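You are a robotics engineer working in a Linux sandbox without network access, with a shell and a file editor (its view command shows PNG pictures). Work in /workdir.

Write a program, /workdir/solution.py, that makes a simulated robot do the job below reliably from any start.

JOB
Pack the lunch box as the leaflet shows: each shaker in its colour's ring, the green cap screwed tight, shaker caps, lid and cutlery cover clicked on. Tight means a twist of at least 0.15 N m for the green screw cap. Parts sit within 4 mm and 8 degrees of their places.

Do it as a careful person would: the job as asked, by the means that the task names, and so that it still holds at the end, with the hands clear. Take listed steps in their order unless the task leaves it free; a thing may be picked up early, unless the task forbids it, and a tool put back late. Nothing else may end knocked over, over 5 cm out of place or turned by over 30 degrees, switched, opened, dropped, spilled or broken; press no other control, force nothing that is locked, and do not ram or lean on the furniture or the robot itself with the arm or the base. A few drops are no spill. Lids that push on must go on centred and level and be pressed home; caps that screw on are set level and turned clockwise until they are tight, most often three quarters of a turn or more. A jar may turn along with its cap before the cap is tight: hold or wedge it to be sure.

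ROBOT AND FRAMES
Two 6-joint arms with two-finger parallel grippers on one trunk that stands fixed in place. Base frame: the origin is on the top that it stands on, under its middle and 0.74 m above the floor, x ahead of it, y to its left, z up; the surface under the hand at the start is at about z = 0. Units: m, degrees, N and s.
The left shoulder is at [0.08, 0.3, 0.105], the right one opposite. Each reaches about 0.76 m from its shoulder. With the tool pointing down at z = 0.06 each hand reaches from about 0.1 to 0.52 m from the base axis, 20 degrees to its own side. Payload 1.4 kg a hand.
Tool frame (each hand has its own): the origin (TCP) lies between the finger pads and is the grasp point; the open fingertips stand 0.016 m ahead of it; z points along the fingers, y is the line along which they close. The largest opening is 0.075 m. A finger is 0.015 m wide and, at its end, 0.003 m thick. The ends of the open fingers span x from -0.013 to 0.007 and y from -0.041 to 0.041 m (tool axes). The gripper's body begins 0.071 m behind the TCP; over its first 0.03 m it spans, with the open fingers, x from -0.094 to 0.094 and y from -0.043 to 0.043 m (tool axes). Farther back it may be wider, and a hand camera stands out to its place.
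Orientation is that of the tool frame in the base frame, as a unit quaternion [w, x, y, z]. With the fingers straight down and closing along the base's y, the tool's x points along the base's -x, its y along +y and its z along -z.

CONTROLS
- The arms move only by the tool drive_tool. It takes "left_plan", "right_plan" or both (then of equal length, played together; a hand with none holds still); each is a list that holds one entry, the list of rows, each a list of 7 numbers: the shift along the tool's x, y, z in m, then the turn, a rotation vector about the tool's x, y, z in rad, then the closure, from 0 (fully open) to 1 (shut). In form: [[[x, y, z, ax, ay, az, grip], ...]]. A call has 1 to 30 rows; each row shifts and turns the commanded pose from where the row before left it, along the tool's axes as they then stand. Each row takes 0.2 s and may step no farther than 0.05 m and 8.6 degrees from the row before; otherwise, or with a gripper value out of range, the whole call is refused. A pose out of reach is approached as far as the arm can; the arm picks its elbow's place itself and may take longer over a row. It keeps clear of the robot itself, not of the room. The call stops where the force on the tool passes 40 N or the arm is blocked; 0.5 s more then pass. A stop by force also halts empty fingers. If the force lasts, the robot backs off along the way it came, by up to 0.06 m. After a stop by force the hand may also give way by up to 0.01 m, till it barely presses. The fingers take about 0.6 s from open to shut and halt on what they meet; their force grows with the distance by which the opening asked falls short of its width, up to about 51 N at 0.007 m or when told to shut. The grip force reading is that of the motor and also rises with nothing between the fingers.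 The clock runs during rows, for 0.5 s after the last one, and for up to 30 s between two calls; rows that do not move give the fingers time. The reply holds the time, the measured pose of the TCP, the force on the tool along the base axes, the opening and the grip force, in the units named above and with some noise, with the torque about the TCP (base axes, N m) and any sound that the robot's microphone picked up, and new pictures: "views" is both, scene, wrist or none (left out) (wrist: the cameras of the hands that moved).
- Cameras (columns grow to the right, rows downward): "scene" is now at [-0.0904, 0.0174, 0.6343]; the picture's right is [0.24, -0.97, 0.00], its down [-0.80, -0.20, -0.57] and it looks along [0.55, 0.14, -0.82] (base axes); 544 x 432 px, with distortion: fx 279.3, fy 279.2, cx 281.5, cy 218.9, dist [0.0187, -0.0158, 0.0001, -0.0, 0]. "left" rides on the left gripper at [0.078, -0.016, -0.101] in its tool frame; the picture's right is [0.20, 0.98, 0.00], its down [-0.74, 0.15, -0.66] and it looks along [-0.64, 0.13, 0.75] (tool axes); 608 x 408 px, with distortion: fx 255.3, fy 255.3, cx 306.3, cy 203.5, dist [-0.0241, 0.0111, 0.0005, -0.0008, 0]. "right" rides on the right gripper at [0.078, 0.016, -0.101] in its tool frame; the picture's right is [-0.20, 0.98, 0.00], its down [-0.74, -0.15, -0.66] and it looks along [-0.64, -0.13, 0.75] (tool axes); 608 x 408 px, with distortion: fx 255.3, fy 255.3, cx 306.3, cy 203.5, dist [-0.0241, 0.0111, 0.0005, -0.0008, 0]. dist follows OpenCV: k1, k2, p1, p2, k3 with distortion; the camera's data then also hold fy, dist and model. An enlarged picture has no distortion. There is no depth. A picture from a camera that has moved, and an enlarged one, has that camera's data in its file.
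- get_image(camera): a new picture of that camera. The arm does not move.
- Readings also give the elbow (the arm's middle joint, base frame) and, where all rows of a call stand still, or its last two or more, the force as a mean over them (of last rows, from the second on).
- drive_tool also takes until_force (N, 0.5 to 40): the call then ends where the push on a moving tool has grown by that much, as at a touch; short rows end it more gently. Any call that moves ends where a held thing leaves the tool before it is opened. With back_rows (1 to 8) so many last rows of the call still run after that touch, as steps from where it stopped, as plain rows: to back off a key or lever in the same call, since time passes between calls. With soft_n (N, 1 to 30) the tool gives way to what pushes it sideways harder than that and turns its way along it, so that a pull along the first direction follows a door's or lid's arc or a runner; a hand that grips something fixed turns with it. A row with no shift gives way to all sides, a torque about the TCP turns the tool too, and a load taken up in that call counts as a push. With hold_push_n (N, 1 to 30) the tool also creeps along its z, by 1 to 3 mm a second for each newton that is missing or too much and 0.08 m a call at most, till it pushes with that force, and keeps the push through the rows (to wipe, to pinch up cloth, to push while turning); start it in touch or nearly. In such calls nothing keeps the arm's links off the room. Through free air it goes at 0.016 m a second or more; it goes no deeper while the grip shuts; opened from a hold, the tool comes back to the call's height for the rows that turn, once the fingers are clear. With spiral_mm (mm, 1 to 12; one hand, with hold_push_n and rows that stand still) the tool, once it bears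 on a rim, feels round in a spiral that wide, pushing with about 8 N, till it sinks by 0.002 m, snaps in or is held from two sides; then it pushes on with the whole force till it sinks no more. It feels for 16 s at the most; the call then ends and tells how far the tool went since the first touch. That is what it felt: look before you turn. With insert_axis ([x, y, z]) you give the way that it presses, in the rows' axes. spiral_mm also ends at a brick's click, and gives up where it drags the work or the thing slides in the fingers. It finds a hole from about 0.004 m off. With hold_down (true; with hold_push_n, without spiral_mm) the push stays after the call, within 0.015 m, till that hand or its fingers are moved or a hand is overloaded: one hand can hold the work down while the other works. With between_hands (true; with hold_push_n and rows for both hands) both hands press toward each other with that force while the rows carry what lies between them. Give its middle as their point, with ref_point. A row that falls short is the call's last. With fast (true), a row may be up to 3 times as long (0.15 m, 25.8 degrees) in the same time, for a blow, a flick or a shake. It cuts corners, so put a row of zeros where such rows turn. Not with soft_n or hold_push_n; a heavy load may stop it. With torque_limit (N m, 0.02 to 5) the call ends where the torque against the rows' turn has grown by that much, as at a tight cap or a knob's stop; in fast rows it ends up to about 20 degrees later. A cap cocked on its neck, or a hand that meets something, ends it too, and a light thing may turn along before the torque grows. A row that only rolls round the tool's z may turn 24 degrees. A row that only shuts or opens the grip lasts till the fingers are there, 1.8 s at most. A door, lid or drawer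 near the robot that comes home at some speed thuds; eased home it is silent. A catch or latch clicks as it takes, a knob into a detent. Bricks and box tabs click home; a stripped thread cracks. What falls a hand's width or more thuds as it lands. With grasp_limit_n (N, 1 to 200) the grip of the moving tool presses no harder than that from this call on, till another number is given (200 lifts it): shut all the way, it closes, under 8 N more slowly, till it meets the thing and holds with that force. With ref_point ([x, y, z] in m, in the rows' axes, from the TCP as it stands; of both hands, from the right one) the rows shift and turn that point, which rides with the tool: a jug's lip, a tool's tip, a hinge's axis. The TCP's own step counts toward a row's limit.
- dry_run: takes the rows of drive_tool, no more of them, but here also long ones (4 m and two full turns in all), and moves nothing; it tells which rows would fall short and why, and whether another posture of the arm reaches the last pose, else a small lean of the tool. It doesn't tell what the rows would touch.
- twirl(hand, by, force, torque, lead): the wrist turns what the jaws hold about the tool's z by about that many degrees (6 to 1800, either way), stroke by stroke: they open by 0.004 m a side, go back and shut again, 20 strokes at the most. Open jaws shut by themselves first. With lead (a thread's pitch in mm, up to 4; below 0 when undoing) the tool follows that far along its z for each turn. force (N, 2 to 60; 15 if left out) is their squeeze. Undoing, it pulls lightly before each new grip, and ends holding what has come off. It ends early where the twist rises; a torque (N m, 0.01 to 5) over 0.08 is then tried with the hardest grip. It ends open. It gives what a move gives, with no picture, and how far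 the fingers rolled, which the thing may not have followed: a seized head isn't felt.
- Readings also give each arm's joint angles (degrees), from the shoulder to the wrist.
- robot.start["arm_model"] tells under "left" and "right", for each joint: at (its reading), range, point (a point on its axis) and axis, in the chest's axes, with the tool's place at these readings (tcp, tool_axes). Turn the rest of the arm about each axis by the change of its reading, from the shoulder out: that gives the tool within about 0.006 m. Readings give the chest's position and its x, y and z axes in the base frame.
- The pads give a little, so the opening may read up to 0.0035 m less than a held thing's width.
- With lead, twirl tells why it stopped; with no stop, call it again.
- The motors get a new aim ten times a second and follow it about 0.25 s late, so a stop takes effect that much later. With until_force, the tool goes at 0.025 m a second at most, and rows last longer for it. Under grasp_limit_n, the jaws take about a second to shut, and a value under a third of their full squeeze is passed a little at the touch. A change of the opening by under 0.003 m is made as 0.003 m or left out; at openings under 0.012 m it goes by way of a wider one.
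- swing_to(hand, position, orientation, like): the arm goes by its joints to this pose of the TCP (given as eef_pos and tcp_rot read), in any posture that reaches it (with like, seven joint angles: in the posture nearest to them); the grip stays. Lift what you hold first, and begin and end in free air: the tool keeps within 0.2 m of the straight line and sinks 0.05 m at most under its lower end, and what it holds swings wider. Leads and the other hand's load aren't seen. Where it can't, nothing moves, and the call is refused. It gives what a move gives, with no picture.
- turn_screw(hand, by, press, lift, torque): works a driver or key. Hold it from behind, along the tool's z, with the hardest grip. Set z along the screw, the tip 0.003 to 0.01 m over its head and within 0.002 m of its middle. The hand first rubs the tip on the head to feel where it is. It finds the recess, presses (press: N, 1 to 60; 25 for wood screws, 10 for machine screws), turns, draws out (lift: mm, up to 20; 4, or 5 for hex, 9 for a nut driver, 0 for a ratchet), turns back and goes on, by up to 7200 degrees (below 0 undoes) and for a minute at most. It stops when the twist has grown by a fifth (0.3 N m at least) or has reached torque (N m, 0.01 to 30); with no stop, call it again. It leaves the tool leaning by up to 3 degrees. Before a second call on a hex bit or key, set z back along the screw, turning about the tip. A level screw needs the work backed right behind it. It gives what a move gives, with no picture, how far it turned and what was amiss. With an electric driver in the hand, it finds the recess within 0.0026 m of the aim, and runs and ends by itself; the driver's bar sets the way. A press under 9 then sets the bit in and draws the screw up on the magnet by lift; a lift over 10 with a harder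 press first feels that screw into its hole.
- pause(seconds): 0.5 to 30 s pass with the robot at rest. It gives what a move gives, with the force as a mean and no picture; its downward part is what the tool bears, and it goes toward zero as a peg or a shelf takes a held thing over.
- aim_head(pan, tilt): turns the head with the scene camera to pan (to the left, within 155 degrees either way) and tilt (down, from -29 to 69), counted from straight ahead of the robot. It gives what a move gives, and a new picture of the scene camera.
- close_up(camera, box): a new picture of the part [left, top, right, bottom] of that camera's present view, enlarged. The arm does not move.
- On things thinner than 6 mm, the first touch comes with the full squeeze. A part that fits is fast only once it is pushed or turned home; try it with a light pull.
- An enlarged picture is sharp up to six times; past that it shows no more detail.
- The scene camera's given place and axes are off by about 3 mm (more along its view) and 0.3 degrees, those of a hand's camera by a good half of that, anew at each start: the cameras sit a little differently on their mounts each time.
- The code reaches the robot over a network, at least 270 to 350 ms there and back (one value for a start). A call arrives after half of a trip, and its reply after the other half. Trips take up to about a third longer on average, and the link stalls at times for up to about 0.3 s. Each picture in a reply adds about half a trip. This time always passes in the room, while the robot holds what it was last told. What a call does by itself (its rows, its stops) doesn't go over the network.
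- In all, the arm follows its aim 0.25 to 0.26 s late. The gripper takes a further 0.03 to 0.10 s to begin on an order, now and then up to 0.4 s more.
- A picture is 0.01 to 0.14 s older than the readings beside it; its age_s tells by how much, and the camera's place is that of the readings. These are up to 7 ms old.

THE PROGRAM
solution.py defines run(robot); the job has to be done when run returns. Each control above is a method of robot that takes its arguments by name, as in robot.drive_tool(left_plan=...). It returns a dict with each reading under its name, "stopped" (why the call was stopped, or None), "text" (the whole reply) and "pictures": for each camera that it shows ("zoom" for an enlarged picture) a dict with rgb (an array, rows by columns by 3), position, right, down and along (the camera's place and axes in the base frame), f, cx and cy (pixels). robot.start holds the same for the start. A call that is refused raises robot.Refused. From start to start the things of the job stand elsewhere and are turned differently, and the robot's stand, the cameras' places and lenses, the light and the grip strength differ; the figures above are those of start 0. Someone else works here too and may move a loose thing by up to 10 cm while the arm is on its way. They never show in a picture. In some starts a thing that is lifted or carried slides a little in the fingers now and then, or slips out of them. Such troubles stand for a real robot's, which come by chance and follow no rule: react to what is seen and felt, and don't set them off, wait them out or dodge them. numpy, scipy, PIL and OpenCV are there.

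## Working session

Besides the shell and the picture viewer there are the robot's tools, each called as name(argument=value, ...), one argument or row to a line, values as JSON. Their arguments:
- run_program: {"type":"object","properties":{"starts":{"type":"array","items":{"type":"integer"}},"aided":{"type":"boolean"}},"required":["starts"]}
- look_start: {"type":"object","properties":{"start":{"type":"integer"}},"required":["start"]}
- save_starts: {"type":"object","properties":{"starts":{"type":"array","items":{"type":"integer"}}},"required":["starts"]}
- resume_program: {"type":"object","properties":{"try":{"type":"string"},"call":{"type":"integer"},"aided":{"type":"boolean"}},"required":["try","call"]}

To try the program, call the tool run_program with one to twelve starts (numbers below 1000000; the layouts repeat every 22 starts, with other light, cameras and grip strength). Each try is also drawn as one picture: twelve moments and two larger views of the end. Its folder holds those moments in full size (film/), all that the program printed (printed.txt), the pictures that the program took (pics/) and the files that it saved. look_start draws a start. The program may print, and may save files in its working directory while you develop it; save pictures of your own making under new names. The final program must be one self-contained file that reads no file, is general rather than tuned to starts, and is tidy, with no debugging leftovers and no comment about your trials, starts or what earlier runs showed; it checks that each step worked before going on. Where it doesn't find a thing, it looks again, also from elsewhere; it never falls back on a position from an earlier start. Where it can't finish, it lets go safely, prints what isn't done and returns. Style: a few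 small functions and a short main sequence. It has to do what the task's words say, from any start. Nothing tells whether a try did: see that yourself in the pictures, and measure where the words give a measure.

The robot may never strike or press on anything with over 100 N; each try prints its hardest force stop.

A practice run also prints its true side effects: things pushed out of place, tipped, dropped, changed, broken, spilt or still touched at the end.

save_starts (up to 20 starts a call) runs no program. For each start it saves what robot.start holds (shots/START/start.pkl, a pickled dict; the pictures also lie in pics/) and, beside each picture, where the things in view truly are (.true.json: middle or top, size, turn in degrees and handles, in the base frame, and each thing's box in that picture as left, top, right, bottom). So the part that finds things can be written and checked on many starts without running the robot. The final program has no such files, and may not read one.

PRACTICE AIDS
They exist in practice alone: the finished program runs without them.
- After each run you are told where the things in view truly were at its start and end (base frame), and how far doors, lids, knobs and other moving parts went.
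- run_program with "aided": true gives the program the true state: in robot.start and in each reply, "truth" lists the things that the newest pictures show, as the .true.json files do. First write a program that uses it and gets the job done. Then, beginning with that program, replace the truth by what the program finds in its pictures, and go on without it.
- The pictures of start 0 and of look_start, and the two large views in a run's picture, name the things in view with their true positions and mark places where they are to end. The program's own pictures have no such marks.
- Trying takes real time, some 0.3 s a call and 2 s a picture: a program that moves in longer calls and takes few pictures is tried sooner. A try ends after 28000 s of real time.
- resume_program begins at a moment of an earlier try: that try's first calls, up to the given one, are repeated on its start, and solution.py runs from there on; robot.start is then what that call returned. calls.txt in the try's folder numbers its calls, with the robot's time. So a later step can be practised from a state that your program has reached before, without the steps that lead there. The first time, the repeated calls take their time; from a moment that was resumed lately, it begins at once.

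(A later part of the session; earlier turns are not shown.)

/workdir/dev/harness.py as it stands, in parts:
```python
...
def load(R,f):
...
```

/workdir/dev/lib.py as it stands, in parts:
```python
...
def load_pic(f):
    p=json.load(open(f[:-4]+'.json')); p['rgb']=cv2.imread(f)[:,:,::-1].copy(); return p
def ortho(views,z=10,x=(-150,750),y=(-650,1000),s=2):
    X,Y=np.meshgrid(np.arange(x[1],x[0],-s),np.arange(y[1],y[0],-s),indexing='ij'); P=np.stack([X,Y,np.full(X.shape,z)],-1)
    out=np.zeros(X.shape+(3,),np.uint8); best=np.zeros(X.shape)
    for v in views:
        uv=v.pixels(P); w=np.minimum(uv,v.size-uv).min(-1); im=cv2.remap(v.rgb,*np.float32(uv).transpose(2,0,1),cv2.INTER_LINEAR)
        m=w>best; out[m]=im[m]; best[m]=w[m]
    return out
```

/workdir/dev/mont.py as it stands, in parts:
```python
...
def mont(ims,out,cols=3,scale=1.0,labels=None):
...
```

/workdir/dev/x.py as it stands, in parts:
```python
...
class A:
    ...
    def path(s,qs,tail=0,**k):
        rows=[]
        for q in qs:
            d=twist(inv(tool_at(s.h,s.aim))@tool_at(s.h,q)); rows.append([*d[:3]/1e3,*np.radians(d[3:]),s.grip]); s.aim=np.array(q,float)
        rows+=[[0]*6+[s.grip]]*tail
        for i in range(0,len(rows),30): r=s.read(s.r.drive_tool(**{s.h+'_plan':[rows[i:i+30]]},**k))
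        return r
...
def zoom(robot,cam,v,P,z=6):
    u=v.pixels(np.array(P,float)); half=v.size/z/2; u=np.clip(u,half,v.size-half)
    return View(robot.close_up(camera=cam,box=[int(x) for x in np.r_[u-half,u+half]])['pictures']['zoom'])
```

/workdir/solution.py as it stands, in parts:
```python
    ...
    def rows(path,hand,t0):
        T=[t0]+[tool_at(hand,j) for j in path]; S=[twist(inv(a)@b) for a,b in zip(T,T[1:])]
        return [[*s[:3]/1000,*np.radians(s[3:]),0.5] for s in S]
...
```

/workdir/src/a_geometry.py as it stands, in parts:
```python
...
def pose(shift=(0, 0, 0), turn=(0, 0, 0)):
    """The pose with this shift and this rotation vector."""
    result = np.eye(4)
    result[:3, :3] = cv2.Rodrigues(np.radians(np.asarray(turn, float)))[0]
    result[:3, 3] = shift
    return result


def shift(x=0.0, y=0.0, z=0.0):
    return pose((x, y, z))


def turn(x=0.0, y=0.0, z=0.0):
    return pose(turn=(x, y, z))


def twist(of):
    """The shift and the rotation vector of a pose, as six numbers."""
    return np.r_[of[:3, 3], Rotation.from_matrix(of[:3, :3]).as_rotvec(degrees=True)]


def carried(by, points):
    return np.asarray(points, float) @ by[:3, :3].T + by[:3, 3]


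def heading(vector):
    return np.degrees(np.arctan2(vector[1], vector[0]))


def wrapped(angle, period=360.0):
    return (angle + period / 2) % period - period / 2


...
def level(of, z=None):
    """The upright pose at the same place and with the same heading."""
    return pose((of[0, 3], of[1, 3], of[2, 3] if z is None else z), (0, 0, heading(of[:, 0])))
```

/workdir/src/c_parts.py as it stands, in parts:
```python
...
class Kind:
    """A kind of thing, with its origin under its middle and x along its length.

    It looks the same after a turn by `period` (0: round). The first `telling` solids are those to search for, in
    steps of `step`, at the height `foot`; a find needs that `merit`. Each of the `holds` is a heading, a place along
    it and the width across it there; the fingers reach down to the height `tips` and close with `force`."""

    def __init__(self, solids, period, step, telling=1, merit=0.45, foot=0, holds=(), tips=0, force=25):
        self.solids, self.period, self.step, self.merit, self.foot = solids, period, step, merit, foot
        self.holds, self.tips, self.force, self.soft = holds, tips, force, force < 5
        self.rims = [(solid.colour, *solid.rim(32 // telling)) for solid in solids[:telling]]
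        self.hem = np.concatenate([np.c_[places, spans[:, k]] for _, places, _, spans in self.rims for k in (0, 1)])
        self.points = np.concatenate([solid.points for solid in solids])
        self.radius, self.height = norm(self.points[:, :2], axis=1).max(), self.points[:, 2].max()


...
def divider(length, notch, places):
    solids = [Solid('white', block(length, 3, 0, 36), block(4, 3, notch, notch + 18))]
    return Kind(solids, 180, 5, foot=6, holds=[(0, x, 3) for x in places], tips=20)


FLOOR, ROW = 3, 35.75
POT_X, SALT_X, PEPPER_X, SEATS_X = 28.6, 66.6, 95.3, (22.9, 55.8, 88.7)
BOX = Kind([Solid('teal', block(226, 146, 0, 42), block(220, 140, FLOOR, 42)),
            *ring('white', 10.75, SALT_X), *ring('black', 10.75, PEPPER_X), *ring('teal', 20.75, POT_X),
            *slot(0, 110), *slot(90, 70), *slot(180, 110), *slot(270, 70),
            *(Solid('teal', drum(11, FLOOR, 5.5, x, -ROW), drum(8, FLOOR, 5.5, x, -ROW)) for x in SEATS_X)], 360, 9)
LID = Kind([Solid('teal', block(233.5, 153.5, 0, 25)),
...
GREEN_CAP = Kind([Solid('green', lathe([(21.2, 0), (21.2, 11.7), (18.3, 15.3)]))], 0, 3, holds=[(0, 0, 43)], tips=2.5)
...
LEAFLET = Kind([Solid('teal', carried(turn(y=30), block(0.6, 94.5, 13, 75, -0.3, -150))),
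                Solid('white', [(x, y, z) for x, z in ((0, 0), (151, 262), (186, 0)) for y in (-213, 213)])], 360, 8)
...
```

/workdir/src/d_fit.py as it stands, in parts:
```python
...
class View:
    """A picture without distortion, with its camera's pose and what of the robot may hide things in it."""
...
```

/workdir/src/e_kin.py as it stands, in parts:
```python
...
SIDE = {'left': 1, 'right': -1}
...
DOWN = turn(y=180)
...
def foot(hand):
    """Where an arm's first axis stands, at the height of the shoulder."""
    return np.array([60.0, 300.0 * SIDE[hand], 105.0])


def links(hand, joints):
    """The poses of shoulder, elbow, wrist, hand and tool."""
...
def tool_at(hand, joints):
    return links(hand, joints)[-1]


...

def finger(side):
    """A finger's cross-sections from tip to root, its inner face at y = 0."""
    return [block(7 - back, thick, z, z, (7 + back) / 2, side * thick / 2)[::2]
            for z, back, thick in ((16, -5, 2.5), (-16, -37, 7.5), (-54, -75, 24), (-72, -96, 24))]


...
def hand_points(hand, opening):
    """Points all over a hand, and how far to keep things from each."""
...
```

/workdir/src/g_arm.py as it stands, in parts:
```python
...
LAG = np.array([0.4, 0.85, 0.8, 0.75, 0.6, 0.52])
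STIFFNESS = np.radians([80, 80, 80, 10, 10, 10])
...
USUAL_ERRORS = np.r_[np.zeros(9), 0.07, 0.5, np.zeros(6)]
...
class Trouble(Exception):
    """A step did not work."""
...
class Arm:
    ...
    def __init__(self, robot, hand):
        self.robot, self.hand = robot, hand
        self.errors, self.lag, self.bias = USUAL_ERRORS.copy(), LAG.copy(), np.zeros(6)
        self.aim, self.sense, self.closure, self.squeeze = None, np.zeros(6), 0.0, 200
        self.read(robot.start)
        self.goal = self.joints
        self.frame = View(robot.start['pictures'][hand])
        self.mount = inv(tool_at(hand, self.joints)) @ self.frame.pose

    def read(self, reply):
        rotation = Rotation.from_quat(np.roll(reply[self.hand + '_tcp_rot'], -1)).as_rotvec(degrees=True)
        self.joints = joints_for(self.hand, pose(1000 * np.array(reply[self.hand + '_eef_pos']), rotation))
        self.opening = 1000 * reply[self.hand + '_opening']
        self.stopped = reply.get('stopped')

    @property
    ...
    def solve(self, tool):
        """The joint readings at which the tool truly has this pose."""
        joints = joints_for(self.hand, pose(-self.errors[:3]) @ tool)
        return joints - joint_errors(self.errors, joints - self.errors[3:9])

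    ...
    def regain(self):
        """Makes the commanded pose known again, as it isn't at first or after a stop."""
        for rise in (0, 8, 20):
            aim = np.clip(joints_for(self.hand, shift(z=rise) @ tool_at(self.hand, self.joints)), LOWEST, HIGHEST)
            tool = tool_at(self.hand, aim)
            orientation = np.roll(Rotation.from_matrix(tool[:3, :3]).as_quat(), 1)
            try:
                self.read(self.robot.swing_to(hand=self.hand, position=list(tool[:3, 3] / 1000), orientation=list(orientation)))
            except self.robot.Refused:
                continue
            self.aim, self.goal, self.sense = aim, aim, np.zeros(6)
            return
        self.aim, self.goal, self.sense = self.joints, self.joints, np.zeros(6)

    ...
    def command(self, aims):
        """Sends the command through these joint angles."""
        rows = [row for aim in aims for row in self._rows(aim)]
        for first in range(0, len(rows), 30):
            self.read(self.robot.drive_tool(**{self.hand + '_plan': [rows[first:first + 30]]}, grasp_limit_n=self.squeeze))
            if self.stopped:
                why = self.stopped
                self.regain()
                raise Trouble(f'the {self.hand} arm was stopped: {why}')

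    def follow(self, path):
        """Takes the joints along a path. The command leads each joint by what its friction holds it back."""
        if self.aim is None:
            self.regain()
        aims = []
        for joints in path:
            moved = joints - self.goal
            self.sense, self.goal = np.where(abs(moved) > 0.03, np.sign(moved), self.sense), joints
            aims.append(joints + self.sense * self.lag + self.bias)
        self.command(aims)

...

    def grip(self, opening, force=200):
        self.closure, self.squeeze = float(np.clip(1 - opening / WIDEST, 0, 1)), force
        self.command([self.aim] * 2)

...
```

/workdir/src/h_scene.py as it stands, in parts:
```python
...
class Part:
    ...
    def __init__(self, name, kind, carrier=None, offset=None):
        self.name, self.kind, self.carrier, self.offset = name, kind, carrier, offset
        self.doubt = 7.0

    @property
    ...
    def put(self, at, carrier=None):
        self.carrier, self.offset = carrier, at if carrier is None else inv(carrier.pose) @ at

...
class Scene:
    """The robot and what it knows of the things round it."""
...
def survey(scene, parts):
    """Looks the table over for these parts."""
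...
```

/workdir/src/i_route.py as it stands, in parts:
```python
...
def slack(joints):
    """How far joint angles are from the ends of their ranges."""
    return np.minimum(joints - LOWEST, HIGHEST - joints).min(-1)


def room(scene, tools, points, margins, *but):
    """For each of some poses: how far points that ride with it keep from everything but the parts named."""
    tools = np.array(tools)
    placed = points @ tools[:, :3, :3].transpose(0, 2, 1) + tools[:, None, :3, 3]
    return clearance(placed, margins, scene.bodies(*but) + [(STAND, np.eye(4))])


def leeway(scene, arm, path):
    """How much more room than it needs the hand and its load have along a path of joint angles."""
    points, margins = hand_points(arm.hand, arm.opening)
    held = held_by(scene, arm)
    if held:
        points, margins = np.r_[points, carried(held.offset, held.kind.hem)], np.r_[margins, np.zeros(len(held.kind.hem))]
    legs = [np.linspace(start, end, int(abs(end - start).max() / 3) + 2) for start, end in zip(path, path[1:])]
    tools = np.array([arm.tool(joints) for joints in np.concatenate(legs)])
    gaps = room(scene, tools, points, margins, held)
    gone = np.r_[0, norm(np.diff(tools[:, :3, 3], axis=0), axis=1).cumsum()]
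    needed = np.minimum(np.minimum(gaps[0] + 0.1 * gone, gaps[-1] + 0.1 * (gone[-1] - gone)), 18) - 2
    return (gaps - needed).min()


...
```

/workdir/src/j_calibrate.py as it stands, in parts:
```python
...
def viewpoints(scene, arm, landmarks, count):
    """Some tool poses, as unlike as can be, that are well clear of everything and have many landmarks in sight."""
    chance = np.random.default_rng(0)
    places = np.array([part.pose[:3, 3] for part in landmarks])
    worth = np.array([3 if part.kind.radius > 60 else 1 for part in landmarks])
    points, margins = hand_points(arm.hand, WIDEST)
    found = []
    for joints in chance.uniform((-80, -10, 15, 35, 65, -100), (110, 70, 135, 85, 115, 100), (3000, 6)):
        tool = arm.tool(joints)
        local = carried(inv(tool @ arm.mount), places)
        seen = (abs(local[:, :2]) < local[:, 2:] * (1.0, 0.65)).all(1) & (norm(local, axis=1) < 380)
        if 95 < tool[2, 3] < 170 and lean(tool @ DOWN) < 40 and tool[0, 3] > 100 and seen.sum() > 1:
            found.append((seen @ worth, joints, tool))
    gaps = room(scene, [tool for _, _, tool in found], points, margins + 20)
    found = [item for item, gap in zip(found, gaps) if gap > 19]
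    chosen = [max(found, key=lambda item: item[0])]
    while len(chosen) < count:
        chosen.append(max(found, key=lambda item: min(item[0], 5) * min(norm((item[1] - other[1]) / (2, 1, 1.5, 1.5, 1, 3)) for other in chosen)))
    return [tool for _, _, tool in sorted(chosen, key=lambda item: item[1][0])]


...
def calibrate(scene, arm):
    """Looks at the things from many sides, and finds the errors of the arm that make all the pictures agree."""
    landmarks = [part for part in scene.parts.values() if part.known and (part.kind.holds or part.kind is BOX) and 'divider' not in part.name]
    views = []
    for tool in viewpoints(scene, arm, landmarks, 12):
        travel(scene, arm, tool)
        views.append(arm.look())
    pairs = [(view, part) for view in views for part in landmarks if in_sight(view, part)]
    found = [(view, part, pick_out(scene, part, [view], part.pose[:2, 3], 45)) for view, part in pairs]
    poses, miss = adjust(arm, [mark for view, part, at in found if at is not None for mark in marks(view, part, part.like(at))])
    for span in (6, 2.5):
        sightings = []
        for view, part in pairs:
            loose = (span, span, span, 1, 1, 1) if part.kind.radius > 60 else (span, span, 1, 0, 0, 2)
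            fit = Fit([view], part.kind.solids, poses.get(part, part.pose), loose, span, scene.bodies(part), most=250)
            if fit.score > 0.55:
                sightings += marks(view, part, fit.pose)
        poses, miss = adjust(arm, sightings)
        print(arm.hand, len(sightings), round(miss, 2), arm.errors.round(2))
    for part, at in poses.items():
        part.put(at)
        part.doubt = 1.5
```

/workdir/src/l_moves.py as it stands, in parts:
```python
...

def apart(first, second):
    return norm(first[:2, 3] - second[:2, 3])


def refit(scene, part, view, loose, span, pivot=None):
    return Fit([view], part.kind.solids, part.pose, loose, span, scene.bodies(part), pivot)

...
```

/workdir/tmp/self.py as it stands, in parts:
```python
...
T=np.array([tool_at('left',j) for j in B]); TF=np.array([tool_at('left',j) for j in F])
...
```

```bash
cd /workdir; cat >> tmp/self.py <<'E'
print('----')
def feats(p,T):
    P=carried_all(T,p); return P-(60,300,0)
carried_all=lambda T,p: T[:,:3,:3]@p+T[:,:3,3]
keep=T[:,1,3]>60; T=T[keep]
def gap2(p,T):
    P=feats(p[:3],T); a=np.sqrt(P[:,0]**2+P[:,1]**2+np.maximum(P[:,2]-p[3],0)**2)-p[4]
    b=np.sqrt(np.maximum(abs(P[:,0])-36,0)**2+np.maximum(abs(P[:,1])-101,0)**2+np.maximum(P[:,2]-p[5],0)**2)-p[6]
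    return np.c_[a,b]
p0=np.array([-30,0,-60,90,138,20,90.])
f=least_squares(lambda p:np.r_[gap2(p,T).min(1),(p-p0)/50],p0,loss='soft_l1',f_scale=3); g=gap2(f.x,T).min(1)
print(f.x.round(),np.percentile(g,[0,5,25,50,75,95,100]).round(),(gap2(f.x,T).argmin(1)==1).mean())
P=feats(f.x[:3],T); az=abs(np.degrees(np.arctan2(P[:,1],P[:,0]))); rr=np.hypot(P[:,0],P[:,1])
for z0,z1 in ((40,100),(100,130),(130,200)):
    print(z0,[(int(rr[m].min()),int(rr[m].max())) if m.any() else None for a0 in (0,30,55,80) for m in [(az>=a0)&(az<a0+30)&(P[:,2]>=z0)&(P[:,2]<z1)]])
for i in np.argsort(-g)[:6]: print(g[i].round(),np.array(B)[keep][i].round(),P[i].round())
E
python3 tmp/self.py | sed -n '/----/,$p'; ls tmp/layout*.pkl | wc -l; cat tmp/s1.py; cat tmp/t1.py | head -40
```

```text
----
[-13.  -2. -66.  90. 134.  89.  56.] [-34. -22.  -8.   0.   8.  41.  60.] 0.3524904214559387
40 [(105, 188), (100, 181), (117, 179), (143, 194)]
100 [(99, 191), (103, 188), (103, 165), (140, 163)]
130 [(91, 178), (60, 182), (85, 172), (95, 172)]
60.0 [-12. -25. 141.  42.  64. -14.] [192.  -0. 122.]
57.0 [-10. -20. 142.  42.  66. -10.] [190.  -6. 104.]
55.0 [  7. -16. 145.  38. 126.  -4.] [185.  38.  93.]
54.0 [ 28. -16. 142.  41.  88.  -5.] [165. -91.  84.]
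51.0 [ 47. -35. 150.  31.  96.  -1.] [ 137. -131.  111.]
50.0 [ 44. -21. 136.  55. 119.  -1.] [156. -86. 137.]
1
import sys; sys.path.insert(0,'/workdir/dev')
from lib import *
def tiles(st): return [View(load_pic(f)) for f in sorted(glob.glob('runs/008_start%d/pics/*zoom.png'%st))[:-1]]
K=[('leaflet',LEAFLET,0,1),('board',BOARD,0,1),('tray',TRAY,0,1),('dish',DISH,0,1),('lunch box',BOX,0,1),('lunch box lid',LID,0,1),('cutlery cover',COVER,0,1),('long divider',LONG_DIVIDER,6,1),('short divider',SHORT_DIVIDER,6,1),('travel fork',FORK,12,1),('travel spoon',SPOON,12,1),('ice pack',ICE_PACK,0,1),('frittata square',FRITTATA,0,2),('orange tomato',TOMATO,0,3),('dressing pot',POT,0,1),('salt shaker',SALT,0,1),('pepper shaker',PEPPER,0,1),('green screw cap',GREEN_CAP,0,1),('white shaker cap',WHITE_CAP,0,1),('black shaker cap',BLACK_CAP,0,1)]
out={k[0]:[] for k in K}; T={k[0]:0 for k in K}; R={}
for st in map(int,sys.argv[1:]):
    V=tiles(st); tr=json.load(open('runs/008_start%d/truth.json'%st)); R[st]=[]
    for name,kind,z,n in K:
        t0=time.time(); F=search(V,kind,z,np.array([250,150]),900,n); T[name]+=time.time()-t0
        if name=='leaflet' and F:
            for v in V: v.screens=[(kind.solids,F[0][1])]
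        R[st]+=[(kind,at) for m,at in F[:n]]
        tt=[truth_pose(t) for t in tr if t['name']==name]
        ok=lambda at:'?' if not tt else '' if any(norm(at[:2,3]-t[:2,3])<12 and (not kind.period or abs(wrapped(heading(at[:,0])-heading(t[:,0]),kind.period))<6) for t in tt) else '!'
        out[name].append('%s/%s'%('+'.join('%d%s'%(100*m,ok(at)) for m,at in F[:n]),'%d'%(100*F[n][0]) if len(F)>n else '-'))
    im=ortho(V,0,x=(-150,800),y=(-650,1000),s=3).copy()
    for kind,at in R[st]:
        p=carried(at,kind.points)[:,:2]; h=cv2.convexHull(np.int32(np.c_[(1000-p[:,1])/3,(800-p[:,0])/3])); cv2.polylines(im,[h],True,(255,0,255),1)
    R[st]=im
for k in out: print('%-17s %.2fs'%(k,T[k]/len(R)),' '.join(out[k]))
mont(list(R.values()),'tmp/a.png',3,1,list(R))
import sys; sys.path.insert(0,'/workdir/dev')
from lib import *
class Fake:
    def __init__(s,st): s.start=pickle.load(open('shots/%d/start.pkl'%st,'rb'))
def tiles(st): return [View(load_pic(f)) for f in sorted(glob.glob('runs/008_start%d/pics/*zoom.png'%st))[:-1]]
import lib
for st in map(int,sys.argv[1:]):
    scene=Scene(Fake(st)); lib.head_views=lambda s,p:tiles(st)
    for a in scene.arms: a.joints=PARKED
    t=time.time(); survey(scene,scene.parts.values()); print(st,time.time()-t,[p.name for p in scene.parts.values() if not p.known])
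    pickle.dump({n:p.offset for n,p in scene.parts.items()},open('tmp/layout%d.pkl'%st,'wb'))
    for a in scene.arms:
        t=time.time(); V=viewpoints(scene,a,[p for p in scene.parts.values() if p.known and p.kind.landmark],10); print(time.time()-t)
        a.goal=TUCKED
        for v in V:
            t=time.time(); q=a.solve(v); r=route(scene,a,q); a.goal=q; print(q.round(),v[:3,3].round(),round(time.time()-t,2),np.round([a.tool(x)[2,3] for x in r]))
```

```bash
cd /workdir; cat > tmp/self2.py <<'E'
exec(open('tmp/self.py').read().split("r=np.hypot")[0])
B=np.array(B); keep=T[:,1,3]>60; T=T[keep]; B=B[keep]
Lk=[links('left',j) for j in B]; SH=np.array([l[0] for l in Lk])
B0=np.array([np.r_[0,j[1:]] for j in B]); T0=np.array([tool_at('left',j) for j in B0])
cA=lambda T,p: T[:,:3,:3]@p+T[:,:3,3]
def gap(p):
    out=[]
    for q in p.reshape(-1,8):
        P=cA(T0,q[:3])-(60,300,0)
        out.append(np.sqrt((P[:,0]-q[3])**2+P[:,1]**2+np.maximum(P[:,2]-q[4],0)**2+np.maximum(q[6]-P[:,2],0)**2)-q[5])
    return np.array(out).T
rng=np.random.default_rng(0)
for K in (2,3,4):
    best=None
    for t in range(12):
        p0=np.ravel([np.r_[rng.uniform((-100,-40,-200),(20,40,10)),0,rng.uniform(40,200),100,0,0] for k in range(K)])
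        f=least_squares(lambda p:np.r_[gap(p).min(1),(p-p0)/60],p0,loss='soft_l1',f_scale=3,max_nfev=40)
        if best is None or f.cost<best.cost: best=f
    g=gap(best.x); print(K,best.x.reshape(-1,8)[:,:7].round().tolist(),np.bincount(g.argmin(1)),np.percentile(g.min(1),[0,5,25,50,75,95,100]).round())
E
python3 tmp/self2.py
```

```text
{"the arm would meet the robot's body": 296} 263 4
2 [[-38.0, -4.0, -117.0, 170.0, 203.0, 21.0, -0.0], [-33.0, -0.0, -73.0, 51.0, 126.0, 83.0, 0.0]] [132 129] [-21. -12.  -5.   0.   4.  11.  24.]
3 [[6.0, -92.0, -177.0, 58.0, 173.0, 24.0, 0.0], [-14.0, -4.0, -102.0, 121.0, -701.0, 1214.0, 1014.0], [-45.0, 28.0, -101.0, -5.0, 125.0, 90.0, 0.0]] [  3 256   2] [-1. -1. -1. -0.  1.  1.  3.]
4 [[-29.0, 16.0, -171.0, 0.0, 90.0, 100.0, 0.0], [-19.0, 35.0, -64.0, 40.0, 118.0, 63.0, -0.0], [-38.0, -4.0, -117.0, 170.0, 204.0, 21.0, -0.0], [-21.0, -18.0, -68.0, 44.0, 121.0, 72.0, 0.0]] [  1  62 128  70] [-18. -10.  -4.   0.   4.  14.  27.]
```

```bash
cd /workdir; cat > tmp/self2.py <<'E'
exec(open('tmp/self.py').read().split("r=np.hypot")[0])
B=np.array(B); keep=T[:,1,3]>60; T=T[keep]; B=B[keep]
T0=np.array([tool_at('left',np.r_[0,j[1:]]) for j in B])
cA=lambda T,p: T[:,:3,:3]@p+T[:,:3,3]
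def gap(p,d=0):
    out=[]; h=p[0]
    for q in p[1:].reshape(-1,4):
        P=cA(T0,q[:3])-(60-d,300,0)
        out.append(np.sqrt(P[:,0]**2+P[:,1]**2+np.maximum(P[:,2]-h,0)**2)-q[3])
    return np.array(out).T
rng=np.random.default_rng(0)
for K in (2,3,4,6):
    best=None
    for t in range(10):
        p0=np.r_[rng.uniform(40,150),np.ravel([np.r_[rng.uniform((-100,-50,-130),(60,50,10)),90] for k in range(K)])]
        f=least_squares(lambda p:np.r_[gap(p).min(1),(p-p0)/60],p0,loss='soft_l1',f_scale=3,max_nfev=40)
        if best is None or f.cost<best.cost: best=f
    g=gap(best.x); print(K,best.x[0].round(),best.x[1:].reshape(-1,4).round().tolist(),np.bincount(g.argmin(1)),np.percentile(g.min(1),[0,5,25,50,75,95,100]).round())
E
python3 tmp/self2.py
```

```text
{"the arm would meet the robot's body": 296} 263 4
2 91.0 [[-30.0, -1.0, -61.0, 138.0], [94.0, -19.0, -92.0, 79.0]] [191  70] [-26. -14.  -5.  -0.   5.  26.  39.]
3 92.0 [[79.0, -23.0, -44.0, 61.0], [-32.0, -1.0, -63.0, 139.0], [95.0, -19.0, -96.0, 78.0]] [ 22 182  57] [-25. -13.  -5.  -0.   5.  26.  40.]
4 92.0 [[95.0, -19.0, -96.0, 78.0], [-15.0, 39.0, -53.0, 101.0], [78.0, -21.0, -45.0, 62.0], [-21.0, -23.0, -57.0, 117.0]] [60 86 27 88] [-16.  -9.  -4.  -0.   5.  26.  42.]
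6 96.0 [[94.0, -19.0, -95.0, 77.0], [8.0, -146.0, -24.0, 19.0], [-10.0, -18.0, -48.0, 111.0], [-1.0, 40.0, -16.0, 79.0], [3.0, 65.0, -61.0, 71.0], [-424.0, -10.0, -68.0, 398.0]] [74 16 68 25 50 28] [-24.  -9.  -3.  -0.   4.  18.  39.]
```

```bash
cd /workdir; cat > tmp/self2.py <<'E'
exec(open('tmp/self.py').read().split("r=np.hypot")[0])
B=np.array(B); keep=T[:,1,3]>60; T=T[keep]; B=B[keep]
cA=lambda T,p: T[:,:3,:3]@p+T[:,:3,3]
def gap(p):
    out=[]
    for q in p[3:].reshape(-1,5):
        P=cA(T,q[:3])-(60,300,0)
        out.append(np.sqrt(P[:,0]**2+P[:,1]**2+np.maximum(P[:,2]-p[0],0)**2)-q[3])
        out.append(np.sqrt(P[:,0]**2+np.maximum(abs(P[:,1])-p[1],0)**2+np.maximum(P[:,2]-p[2],0)**2)-q[4])
    return np.array(out).T
rng=np.random.default_rng(0)
for K in (2,3):
    best=None
    for t in range(14):
        p0=np.r_[rng.uniform(40,150),65,20,np.ravel([np.r_[rng.uniform((-100,-50,-130),(90,50,10)),90,70] for k in range(K)])]
        f=least_squares(lambda p:np.r_[gap(p).min(1),(p-p0)/40],p0,loss='soft_l1',f_scale=5,max_nfev=40)
        if best is None or f.cost<best.cost: best=f
    g=gap(best.x); print(K,best.x[:3].round(),best.x[3:].reshape(-1,5).round().tolist(),np.bincount(g.argmin(1)),np.percentile(g.min(1),[0,5,25,50,75,95,100]).round())
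for i in np.argsort(-g.min(1))[:5]: print(g[i].min().round(),B[i].round())
E
python3 tmp/self2.py
```

```text
{"the arm would meet the robot's body": 296} 263 4
2 [101.  68.  44.] [[94.0, -20.0, -95.0, 75.0, 55.0], [-28.0, -1.0, -56.0, 132.0, 110.0]] [ 65   2 128  66] [-31. -13.  -4.  -0.   4.  10.  20.]
3 [100.  68.  54.] [[-20.0, -16.0, -55.0, 117.0, 91.0], [94.0, -20.0, -94.0, 75.0, 42.0], [-17.0, 30.0, -51.0, 104.0, 79.0]] [67 39 69  1 61 24] [-21.  -9.  -4.  -0.   4.  12.  25.]
25.0 [ 56. -37. 155.  42.  85. -98.]
23.0 [-36.   2. 131.  73. 103. -49.]
20.0 [-57. -25. 130.  77. 102.   1.]
18.0 [ 43. -23. 129.  81.  89.  -5.]
18.0 [ 49. -20. 129.  81. 106.   6.]
```

```bash
cd /workdir; ls -d runs/008* runs/007* 2>/dev/null | tr '\n' ' '; ls tmp/layout*; cat > tmp/t1.py <<'E'
import sys; sys.path.insert(0,'/workdir/dev')
from lib import *
class Fake:
    def __init__(s,st): s.start=pickle.load(open('shots/%d/start.pkl'%st,'rb'))
def tiles(st): return [View(load_pic(f)) for f in sorted(glob.glob('runs/008_start%d/pics/*zoom.png'%st))[:-1]]
import lib
for st in map(int,sys.argv[1:]):
    if not tiles(st): continue
    scene=Scene(Fake(st)); lib.head_views=lambda s,p:tiles(st)
    for a in scene.arms: a.joints=PARKED
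    t=time.time(); survey(scene,scene.parts.values()); print(st,time.time()-t,[p.name for p in scene.parts.values() if not p.known])
    pickle.dump({n:p.offset for n,p in scene.parts.items()},open('tmp/layout%d.pkl'%st,'wb'))
E
(python3 tmp/t1.py 0 1 2 3 4 5 6 7 8 9 > tmp/l1.txt 2>&1 &); python3 tmp/t1.py 10 11 12 13 14 15 16 17 18 19; sleep 20; cat tmp/l1.txt; ls shots | tr '\n' ' '
```

```text
runs/007_start0 runs/007_start4 runs/007_start8 runs/008_start1 runs/008_start12 runs/008_start13 runs/008_start14 runs/008_start16 runs/008_start18 runs/008_start2 runs/008_start3 runs/008_start5 runs/008_start6 runs/008_start7 runs/008_start9 tmp/layout1.pkl
12 10.621187448501587 []
13 10.643697500228882 []
14 10.586904764175415 []
16 9.99062967300415 ['salt shaker', 'pepper shaker']
18 10.70546555519104 []
1 12.182267904281616 []
2 9.916597604751587 []
3 10.022439002990723 []
5 10.674524545669556 []
6 8.20294451713562 []
7 10.300625562667847 []
9 10.4122633934021 []
0 1 10 11 12 13 14 15 16 17 18 19 2 3 4 5 6 7 8 9 
```

```bash
cd /workdir; python3 - <<'E'
import re
def sub(f,a,b,n=1):
    s=open(f).read(); assert a in s,(f,a); open(f,'w').write(s.replace(a,b,n))
# ---- kinematics: crowding
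sub('src/e_kin.py','def finger(side):','''def crowding(hand, tool):
    """How much room a hand has before the robot's own guard keeps it from its stand or from the other arm."""
    side = SIDE[hand]
    body, camera = carried(tool, [(-28, 0, -56), (94, -20 * side, -95)]) * (1, side, 1)
    zones = ((body, (60, 300, 0), (60, 300, 101), 144), (body, (60, 232, 0), (60, 368, 44), 122),
             (camera, (60, 300, 0), (60, 300, 101), 88), (body, (60, -300, 0), (60, -300, 400), 225),
             (body, (-60, 0, 0), (-10, 0, 480), 115), (camera, (-60, 0, 0), (-10, 0, 480), 80))
    points, low, high, radius = (np.array(column) for column in zip(*zones))
    return (norm(points - np.clip(points, low, high), axis=1) - radius).min()


def finger(side):''')
# ---- arm
f='src/g_arm.py'
sub(f,"self.aim, self.sense, self.closure, self.squeeze = None, np.zeros(6), 0.0, 200",
 "self.aim, self.sense, self.closure, self.squeeze, self.push = None, np.zeros(6), 0.0, 200, 0\n        self.refused, self.heard = [], ''")
sub(f,"""        self.stopped = reply.get('stopped')
""","")
sub(f,'''        """Makes the commanded pose known again, as it isn't at first or after a stop."""
''','''        """Makes the commanded pose known again, as it isn't at first or after a stop."""
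        self.sense, self.bias, self.push = np.zeros(6), np.zeros(6), 0
''')
sub(f,"self.aim, self.goal, self.sense = aim, aim, np.zeros(6)","self.aim = self.goal = aim")
sub(f,"self.aim, self.goal, self.sense = self.joints, self.joints, np.zeros(6)","self.aim = self.goal = self.joints")
sub(f,'''            self.read(self.robot.drive_tool(**{self.hand + '_plan': [rows[first:first + 30]]}, grasp_limit_n=self.squeeze))
            if self.stopped:
                why = self.stopped
                self.regain()
                raise Trouble(f'the {self.hand} arm was stopped: {why}')
''','''            reply = self.robot.drive_tool(**{self.hand + '_plan': [rows[first:first + 30]]}, grasp_limit_n=self.squeeze)
            self.read(reply)
            self.heard += reply['text']
            if 'out of reach' in reply['text']:
                self.refused.append(self.joints)
            if reply['stopped'] or 'out of reach' in reply['text']:
                self.regain()
                raise Trouble(f'the {self.hand} arm was stopped: {reply["stopped"] or "out of reach"}')

    def _lead(self, joints):
        """How far the command has to lead the soft joints for the tool to push straight down."""
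        if not self.push:
            return 0
        heights = np.array([tool_at(self.hand, joints + step)[2, 3] for step in np.r_[np.zeros((1, 6)), 0.01 * np.eye(6)]])
        return -self.push * np.degrees(heights[1:] - heights[0]) / 10 / STIFFNESS
''')
sub(f,"aims.append(joints + self.sense * self.lag + self.bias)","aims.append(joints + self.sense * LAG + self.bias + self._lead(joints))")
sub(f,"self.errors, self.lag, self.bias = USUAL_ERRORS.copy(), LAG.copy(), np.zeros(6)","self.errors, self.bias = USUAL_ERRORS.copy(), np.zeros(6)")
sub(f,'''    def grip(self''','''    def press(self, force):
        self.push = force
        self.follow([self.goal] * 2)

    def relax(self):
        """Takes all load off what the tool touches."""
        self.sense, self.bias, self.push, self.goal = np.zeros(6), np.zeros(6), 0, self.joints
        self.follow([self.goal] * 2)

    def grip(self''')
# ---- route
f='src/i_route.py'
sub(f,'''def room(scene''','''def ease(arm, tool):
    """How far a pose of the tool is from all limits of the arm, in about degrees."""
    joints = arm.solve(tool)
    spare = slack(joints)
    if spare < 0 or any(abs(joints - refused).max() < 8 for refused in arm.refused):
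        return min(spare, -1)
    return min(spare, crowding(arm.hand, tool) / 2 + 3)


def room(scene''')
sub(f,"gaps = room(scene, tools, points, margins, held)","gaps = np.minimum(room(scene, tools, points, margins, held), [crowding(arm.hand, tool) + 15 for tool in tools])")
sub('src/j_calibrate.py',"and tool[0, 3] > 100 and seen.sum() > 1:","and tool[0, 3] > 100 and seen.sum() > 1 and crowding(arm.hand, tool) > 30:")
# ---- parts
f='src/c_parts.py'
sub(f,'''Each of the `holds` is a heading, a place along
    it and the width across it there;''','''Each of the `holds` is a heading, a place along
    and across it, and the width there;''')
s=open(f).read()
s=re.sub(r'\((\d+), (-?\w+), ([\d.]+)\)(?=[,\]] ?(?:\(\d+, -?\w+, [\d.]+\)\])?,? ?(?:tips|for x in places))',r'(\1, \2, 0, \3)',s)
open(f,'w').write(s)
sub(f,"holds=[(0, x, 3) for x in places]","holds=[(0, x, 0, 3) for x in places]") if "(0, x, 3)" in open(f).read() else None
sub(f,"for x in SEATS_X)], 360, 9)","for x in SEATS_X)], 360, 9,\n           holds=[(angle, 25, across, 3) for angle, across in ((0, 71.5), (0, -71.5), (180, 71.5), (180, -71.5))], tips=24, force=50)")
sub('src/j_calibrate.py',"(part.kind.holds or part.kind is BOX)","part.kind.holds")
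E
grep -n "holds=" src/c_parts.py | cut -c1-200
cat > src/k_plan.py <<'E'
# ---------------------------------------------------------------- choosing how to hold things

Hold = namedtuple('Hold', 'arm grasp width tilt')
STROKE = 30


def holds(scene, kind):
    """The ways to hold a kind of thing. `grasp` is the tool's pose in the thing's frame."""
    depth = min(kind.height - kind.tips, 16) / 2
    for tilt in (0, 12, -12, 24, -24, 35, 45, 55):
        axes = turn(y=-tilt) @ DOWN
        pad, *tips = carried(axes, [(1 - depth / 2, 0, 16 - depth), (7, 0, 16), (-5, 0, 16)])
        for angle, along, across, width in kind.holds:
            grasp = turn(z=angle) @ shift(along - pad[0], across, kind.tips - min(tip[2] for tip in tips)) @ axes
            yield from (Hold(arm, grasp, width, tilt) for arm in scene.arms)


def headroom(scene, part, at):
    """How far a part has to rise from a pose to be clear over all that is near."""
    near = [other for other in scene.parts.values() if other is not part and other.known and other.kind is not LEAFLET
            and apart(other.pose, at) < other.kind.radius + part.kind.radius + 20]
    return max([other.pose[2, 3] + other.kind.height + 10 - at[2, 3] for other in near] + [part.kind.height - part.kind.tips + 18, 30])


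def stance(scene, part, at, hold):
    """Of the tool poses for a hold on a part at a pose, the best: its cost, the pose, and the room round the hand."""
    rise = headroom(scene, part, at)
    strokes = (-STROKE, STROKE) if part.kind is GREEN_CAP and at[2, 3] > 20 else ()
    options = []
    for spin in np.arange(0, 360, part.kind.period or 15):
        tool = at @ turn(z=spin) @ hold.grasp
        if ease(hold.arm, tool) > 1:
            tools = [shift(z=up) @ tool for up in (0, 8, 20, rise)] + [at @ turn(z=spin + by) @ hold.grasp for by in strokes]
            spare = min(ease(hold.arm, each) for each in (tool, *tools[3:]))
            if spare > 1:
                options.append((max(2 - spare / 5, 0) ** 2 + (hold.arm.solve(tool)[5] / 150) ** 2, tools))
    if not options:
        return np.inf, None, 0
    costs, tools = (np.array(column) for column in zip(*options))
    gaps = room(scene, np.concatenate(tools), *hand_points(hold.arm.hand, hold.width + 5), part).reshape(len(tools), -1).min(1)
    costs += np.maximum(8 - gaps, 0) ** 2 / 6 + np.maximum(-gaps, 0) * 10
    return costs.min(), tools[costs.argmin(), 0], gaps[costs.argmin()]


def rated(scene, part, at, options):
    """Pairs of cost and hold, with the cost of a stance at a pose added; the best first."""
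    options = [(cost + stance(scene, part, at, hold)[0], hold) for cost, hold in options]
    return sorted((option for option in options if option[0] < 100), key=lambda option: option[0])


def free_spots(scene, part):
    """The poses on the table in front of the robot where a part would lie well clear of all others."""
    spots = np.array([pose((x, y, 0), (0, 0, angle)) for x in range(120, 500, 20) for y in range(-300, 620, 20)
                      for angle in np.arange(0, part.kind.period or 1, 30)])
    outline = part.kind.hem[:len(part.kind.hem) // 2]
    points = np.concatenate([outline * (share, share, 0) + (0, 0, 13) for share in (1, 0.65, 0.25)])
    gaps = [room(scene, batch, points, np.full(len(points), 16), part) for batch in np.array_split(spots, len(spots) // 100)]
    return spots[np.concatenate(gaps) > 0]


def stretch(arm, points, least, most):
    """How far some points lie nearer to an arm or farther from it than is handy."""
    distance = norm(points[..., :2] - foot(arm.hand)[:2], axis=-1)
    return np.maximum(least - distance, 0) + np.maximum(distance - most, 0)


def plan(scene, part, target):
    """How to take a part to a target: the hold, and the spot where it first has to be put down for another, if any."""
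    options = [((hold.tilt / 15) ** 2 + 5 * part.failures.count((hold.arm.hand, hold.tilt)), hold) for hold in holds(scene, part.kind)]
    takes, gives = (rated(scene, part, at, options) for at in (level(part.pose), target))
    if not takes or not gives:
        raise Trouble(f'no hand can get at the {part.name}' + ("'s place" if takes else ''))
    best = [(cost, hold, None) for cost, hold in rated(scene, part, target, takes)[:1]] or [(np.inf, None, None)]
    if best[0][0] > takes[0][0] + gives[0][0] + 8:
        spots = free_spots(scene, part)
        awkward = sum(stretch(each[0][1].arm, spots[:, :3, 3], 250, 370) for each in (takes, gives))
        for spot in spots[np.argsort(awkward + 0.05 * norm(spots[:, :2, 3] - target[:2, 3], axis=1))[:60:4]]:
            first, second = (rated(scene, part, spot, each[:4]) for each in (takes, gives))
            if first and second:
                best.append((first[0][0] + second[0][0] + 8, first[0][1], spot))
    cost, hold, spot = min(best, key=lambda option: option[0])
    print('plan', part.name, round(cost, 1), hold and (hold.arm.hand, hold.tilt), None if spot is None else twist(spot)[[0, 1, 5]].round(), round(takes[0][0], 1), round(gives[0][0], 1))
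    if hold is None:
        raise Trouble(f'there is no way to bring the {part.name} to its place')
    return hold, spot
E
python3 - <<'E'
def sub(f,a,b,n=1):
    s=open(f).read(); assert a in s,(f,a); open(f,'w').write(s.replace(a,b,n))
sub('/workdir/src/a_geometry.py','def heading(vector):','''def apart(first, second):
    """How far two poses lie from each other, seen from above."""
    return norm(first[:2, 3] - second[:2, 3])


def heading(vector):''')
sub('/workdir/src/h_scene.py',"self.doubt = 7.0\n","self.doubt, self.failures = 7.0, []\n")
E
cat > src/m_job.py <<'E'
# ---------------------------------------------------------------- the job

# What goes where, in the leaflet's order: the part, its base, its pose on the base, and how it is made fast.
Step = namedtuple('Step', 'part base offset finish')
STEPS = [
    Step('long divider', 'box', shift(z=FLOOR), 'seat'),
    Step('short divider', 'box', pose((0, 0, FLOOR), (0, 0, 90)), 'seat'),
    Step('frittata 1', 'box', shift(-81.5, -ROW, FLOOR), 'rest'),
    Step('frittata 2', 'box', shift(-30.5, -ROW, FLOOR), 'rest'),
    Step('ice pack', 'box', shift(-55.75, ROW, FLOOR), 'rest'),
    *(Step(f'tomato {k + 1}', 'box', shift(x, -ROW, FLOOR), 'rest') for k, x in enumerate(SEATS_X)),
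    Step('pepper shaker', 'box', shift(PEPPER_X, ROW, FLOOR), 'seat'),
    Step('salt shaker', 'box', shift(SALT_X, ROW, FLOOR), 'seat'),
    Step('pot', 'box', shift(POT_X, ROW, FLOOR), 'seat'),
    Step('black cap', 'pepper shaker', shift(z=35.5), 'click'),
    Step('white cap', 'salt shaker', shift(z=35.5), 'click'),
    Step('green cap', 'pot', shift(z=34), 'screw'),
    Step('lid', 'box', shift(z=35.5), 'click'),
    Step('spoon', 'lid', shift(0, 13.3, 25), 'rest'),
    Step('fork', 'lid', shift(0, -13.3, 25), 'rest'),
    Step('cover', 'lid', shift(z=33.5), 'click'),
]
E
cat > tmp/plan.py <<'E'
import sys; sys.path.insert(0,'/workdir/dev')
from lib import *
import lib
class Fake:
    def __init__(s,st): s.start=pickle.load(open('shots/%d/start.pkl'%st,'rb'))
for st in map(int,sys.argv[1:]):
    scene=Scene(Fake(st)); t=time.time()
    for n,o in pickle.load(open('tmp/layout%d.pkl'%st,'rb')).items(): scene[n].offset=o
    out=[]
    lib.print=lambda *a: out.append('%s %.0f %s%s%s'%(a[1].replace(' divider','D').replace('frittata ','F').replace('tomato ','T').replace(' shaker',''),a[2],a[3] and a[3][0][0],a[3] and a[3][1],'' if a[4] is None else '*'))
    for s in STEPS:
        p=scene[s.part]; T=scene[s.base].pose@s.offset if scene[s.base].known else None
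        if T is None: continue
        if p.known:
            try: plan(scene,p,T)
            except Trouble as e: out.append('!!'+str(e))
        p.put(T,scene[s.base])
    b=scene['box'].pose; print(st,twist(b)[[0,1,5]].round(),'%.0fs'%(time.time()-t),' | '.join(out))
E
sed -i '/^def apart/,/^$/d' src/l_moves.py; (python3 tmp/plan.py 1 2 3 5 6 7 > tmp/p1.txt 2>&1 &); python3 tmp/plan.py 9 12 13 14 16 18; sleep 10; cat tmp/p1.txt
```

```text
30:    def __init__(self, solids, period, step, telling=1, merit=0.45, foot=0, holds=(), tips=0, force=25):
53:    return Kind(solids, 0, 2.5, 2, holds=[(0, 0, 0, 20)], tips=19)
57:    return Kind([Solid(colour, lathe([(11.8, 0), (11.8, 11), (7, 11.8)]))], 0, 2.5, holds=[(0, 0, 0, 23.6)], tips=2.5)
62:    return Kind(solids, 360, 3, 2, foot=12, holds=[(0, -5, 0, 9), (180, 5, 0, 9)], tips=1, force=20)
67:    return Kind(solids, 180, 5, foot=6, holds=[(0, x, 0, 3) for x in places], tips=20)
76:           holds=[(angle, 25, across, 3) for angle, across in ((0, 71.5), (0, -71.5), (180, 71.5), (180, -71.5))], tips=24, force=50)
79:            Solid('teal', block(144.5, 2.6, 25, 34.3))], 180, 9, holds=[(0, 0, 0, 55.5)], tips=27, force=50)
81:             holds=[(0, 0, 0, 12), (90, 0, 0, 50)], tips=11)
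83:ICE_PACK = Kind([Solid('blue', rounded(92, 46, 0, 36, 4))], 180, 5, holds=[(0, 0, 0, 46)], tips=21, force=20)
84:FRITTATA = Kind([Solid('yellow', rounded(43, 43, 0, 30, 2.5))], 90, 4, holds=[(0, 0, 0, 43)], tips=15, force=3)
85:TOMATO = Kind([Solid('tomato', globe(12) + (0, 0, 12))], 0, 2.5, holds=[(0, 0, 0, 24)], tips=6, force=3)
87:           0, 2.5, 2, holds=[(0, 0, 0, 40)], tips=19, force=15)
89:GREEN_CAP = Kind([Solid('green', lathe([(21.2, 0), (21.2, 11.7), (18.3, 15.3)]))], 0, 3, holds=[(0, 0, 0, 43)], tips=2.5)
9 [303. 271. -89.] 10s longD 1 l0 | shortD 0 l0 | F1 4 l12 | F2 4 l0 | ice pack 12 r0* | T1 2 l12 | T2 1 l0 | T3 2 l0 | pepper 20 r45 | salt 0 l0 | pot 2 l0 | black cap 6 r35 | white cap 0 l0 | green cap 1 l0 | lid 0 l0 | spoon 9 l0 | fork 9 l0 | cover 3 l24
12 [245. 378.  -9.] 10s longD 1 l0 | shortD 0 l0 | F1 54 l-24 | F2 14 l0 | ice pack 4 l0 | T1 1 l0 | T2 1 l0 | T3 9 l35 | pepper 5 l24 | salt 0 l0 | pot 2 l0 | black cap 1 l12 | white cap 0 l0 | green cap 3 l24 | lid 0 l0 | spoon inf NoneNone | !!there is no way to bring the spoon to its place | fork 10 l0 | cover 1 l12
13 [203. 458. -94.] 7s longD 1 l-12 | shortD 0 l0 | F1 4 l12 | F2 4 l0 | !!no hand can get at the ice pack | T1 4 l24 | T2 1 l0 | T3 18 l0 | pepper 3 l0 | salt 0 l0 | pot 2 l0 | black cap 3 l-12 | white cap 0 l0 | green cap 1 l0 | lid 0 l0 | spoon 12 l24 | fork 10 l12 | !!no hand can get at the cover
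14 [ 248.  390. -170.] 9s longD 0 l0 | shortD 0 l0 | F1 8 l12 | F2 4 l12 | ice pack 3 l0 | T1 7 l24 | T2 1 l12 | T3 17 l35* | pepper 13 l-24 | salt 4 l-12 | pot 9 l-12 | black cap 5 l-24 | white cap 1 l-12 | green cap 1 l-12 | lid 1 l0 | spoon 10 l12 | fork 9 l0 | cover 17 l45*
16 [209. 519. -90.] 5s longD 0 l0 | shortD 0 l0 | F1 4 l12 | F2 4 l0 | ice pack 4 l0 | T1 9 l35 | T2 1 l0 | T3 11 l0 | pot 3 l0 | black cap 2 l-12 | white cap 0 l0 | green cap 9 l-24 | lid 3 l24 | spoon 11 l24 | fork 10 l12 | !!no hand can get at the cover
18 [298. 198. -92.] 10s longD 1 l0 | shortD 1 l0 | F1 4 l0 | F2 12 r0* | ice pack 10 l-12 | T1 1 l0 | T2 1 r12 | T3 7 r12 | pepper 6 r12 | salt 0 l0 | pot 3 l12 | black cap 1 l0 | white cap 3 r24 | green cap 4 r24 | lid 0 l0 | spoon 9 l0 | fork 9 l0 | cover 20 l55
1 [309. 271. -87.] 8s longD 1 l0 | shortD 0 l0 | F1 7 l24 | F2 4 l0 | ice pack 4 l0 | T1 1 l0 | T2 12 l0 | T3 11 l-12 | pepper 3 l0 | salt 1 l12 | pot 2 l0 | black cap 1 l0 | white cap 6 r35 | green cap 8 l-24 | lid 0 l0 | spoon 9 l0 | fork 9 l0 | cover 11 l45
2 [240. 330. 179.] 7s longD 1 l-12 | shortD 1 l0 | F1 12 r0* | F2 4 l0 | ice pack 3 l0 | T1 9 l24 | T2 15 l12 | T3 32 l-24 | !!no hand can get at the pepper shaker's place | salt 6 l-12 | pot 5 l12 | !!no hand can get at the black cap's place | white cap 2 l-12 | green cap 1 l-12 | lid 0 l0 | spoon 9 l0 | fork 9 l0 | cover 17 l45*
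3 [ 213.  467. -167.] 10s longD 1 l12 | shortD 1 l12 | F1 4 l12 | F2 4 l0 | ice pack 3 l0 | T1 4 l24 | T2 1 l0 | T3 18 l45* | pepper 19 l35* | salt 0 l0 | pot 2 l0 | black cap 2 l-12 | white cap 0 l0 | green cap 8 l-24 | lid 1 l0 | !!no hand can get at the spoon | fork 14 l35 | cover 9 l45
5 [240. 211. 177.] 12s longD 0 l0 | shortD 1 l0 | F1 6 l24 | F2 4 l0 | ice pack 12 r0* | T1 8 l24 | T2 3 l12 | T3 41 l-24 | pepper 3 l0 | salt 0 l0 | pot 7 l35 | black cap 14 r35* | white cap 8 r0* | green cap 1 l0 | lid 0 l0 | spoon 9 l0 | fork 9 l0 | cover 1 l12
6 [243. 364. 131.] 9s longD 1 l0 | shortD 0 l0 | F1 4 l12 | F2 6 l24 | ice pack 4 l0 | T1 16 l45 | T2 1 l0 | T3 12 l0 | pepper 5 l0 | salt 10 r-12* | pot 2 l0 | black cap 4 l24 | white cap 0 l0 | green cap 2 l0 | lid 1 l12 | spoon 12 l24 | fork 10 l12 | cover 10 l45
7 [302. 135. -91.] 9s longD 1 l12 | shortD 1 l12 | F1 4 l0 | F2 4 l12 | ice pack 4 l12 | T1 4 r24 | T2 7 r35 | T3 13 r12 | pepper 6 r12 | salt 1 r12 | pot 2 l0 | black cap 1 l0 | white cap 7 r0 | green cap 1 l0 | lid 0 l0 | spoon 9 l0 | fork 9 l0 | cover 6 l35
```

```bash
cd /workdir; cat > tmp/p2.py <<'E'
import sys; sys.path.insert(0,'/workdir/dev')
from lib import *
for st,names in ((12,['spoon','fork']),(3,['spoon','fork']),(13,['ice pack','cover','lid','board']),(16,['cover','lid','board']),(18,['cover']),(2,['cover']),(14,['cover'])):
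    L=pickle.load(open('tmp/layout%d.pkl'%st,'rb'))
    for n in names:
        o=L[n]; d=o[:2,3]-(60,300); print(st,n,o[:2,3].round(),'r',norm(d).round(),'rel heading',wrapped(heading(o[:,0])-heading(d)).round())
ims=[]
for st in (3,13,16):
    V=[View(load_pic(f)) for f in sorted(glob.glob('runs/008_start%d/pics/*zoom.png'%st))[:-1]]
    ims.append(ortho(V,0,x=(-150,800),y=(-450,1100),s=2.4))
mont(ims,'tmp/a.png',3,1,['3','13','16'])
E
python3 tmp/p2.py
```

```text
12 spoon [493. 604.] r 529.0 rel heading -109.0
12 fork [442. 589.] r 479.0 rel heading -112.0
3 spoon [480. 717.] r 592.0 rel heading -119.0
3 fork [428. 700.] r 544.0 rel heading -122.0
13 ice pack [596. 118.] r 566.0 rel heading 112.0
13 cover [534. 858.] r 732.0 rel heading -25.0
13 lid [141. 750.] r 457.0 rel heading 78.0
13 board [ 346. -105.] r 496.0 rel heading 55.0
16 cover [429. 925.] r 726.0 rel heading 79.0
16 lid [113. 817.] r 519.0 rel heading 32.0
16 board [243. -52.] r 397.0 rel heading 62.0
18 cover [625. 577.] r 629.0 rel heading 135.0
2 cover [556. 694.] r 634.0 rel heading 121.0
14 cover [573. 666.] r 630.0 rel heading 27.0
```

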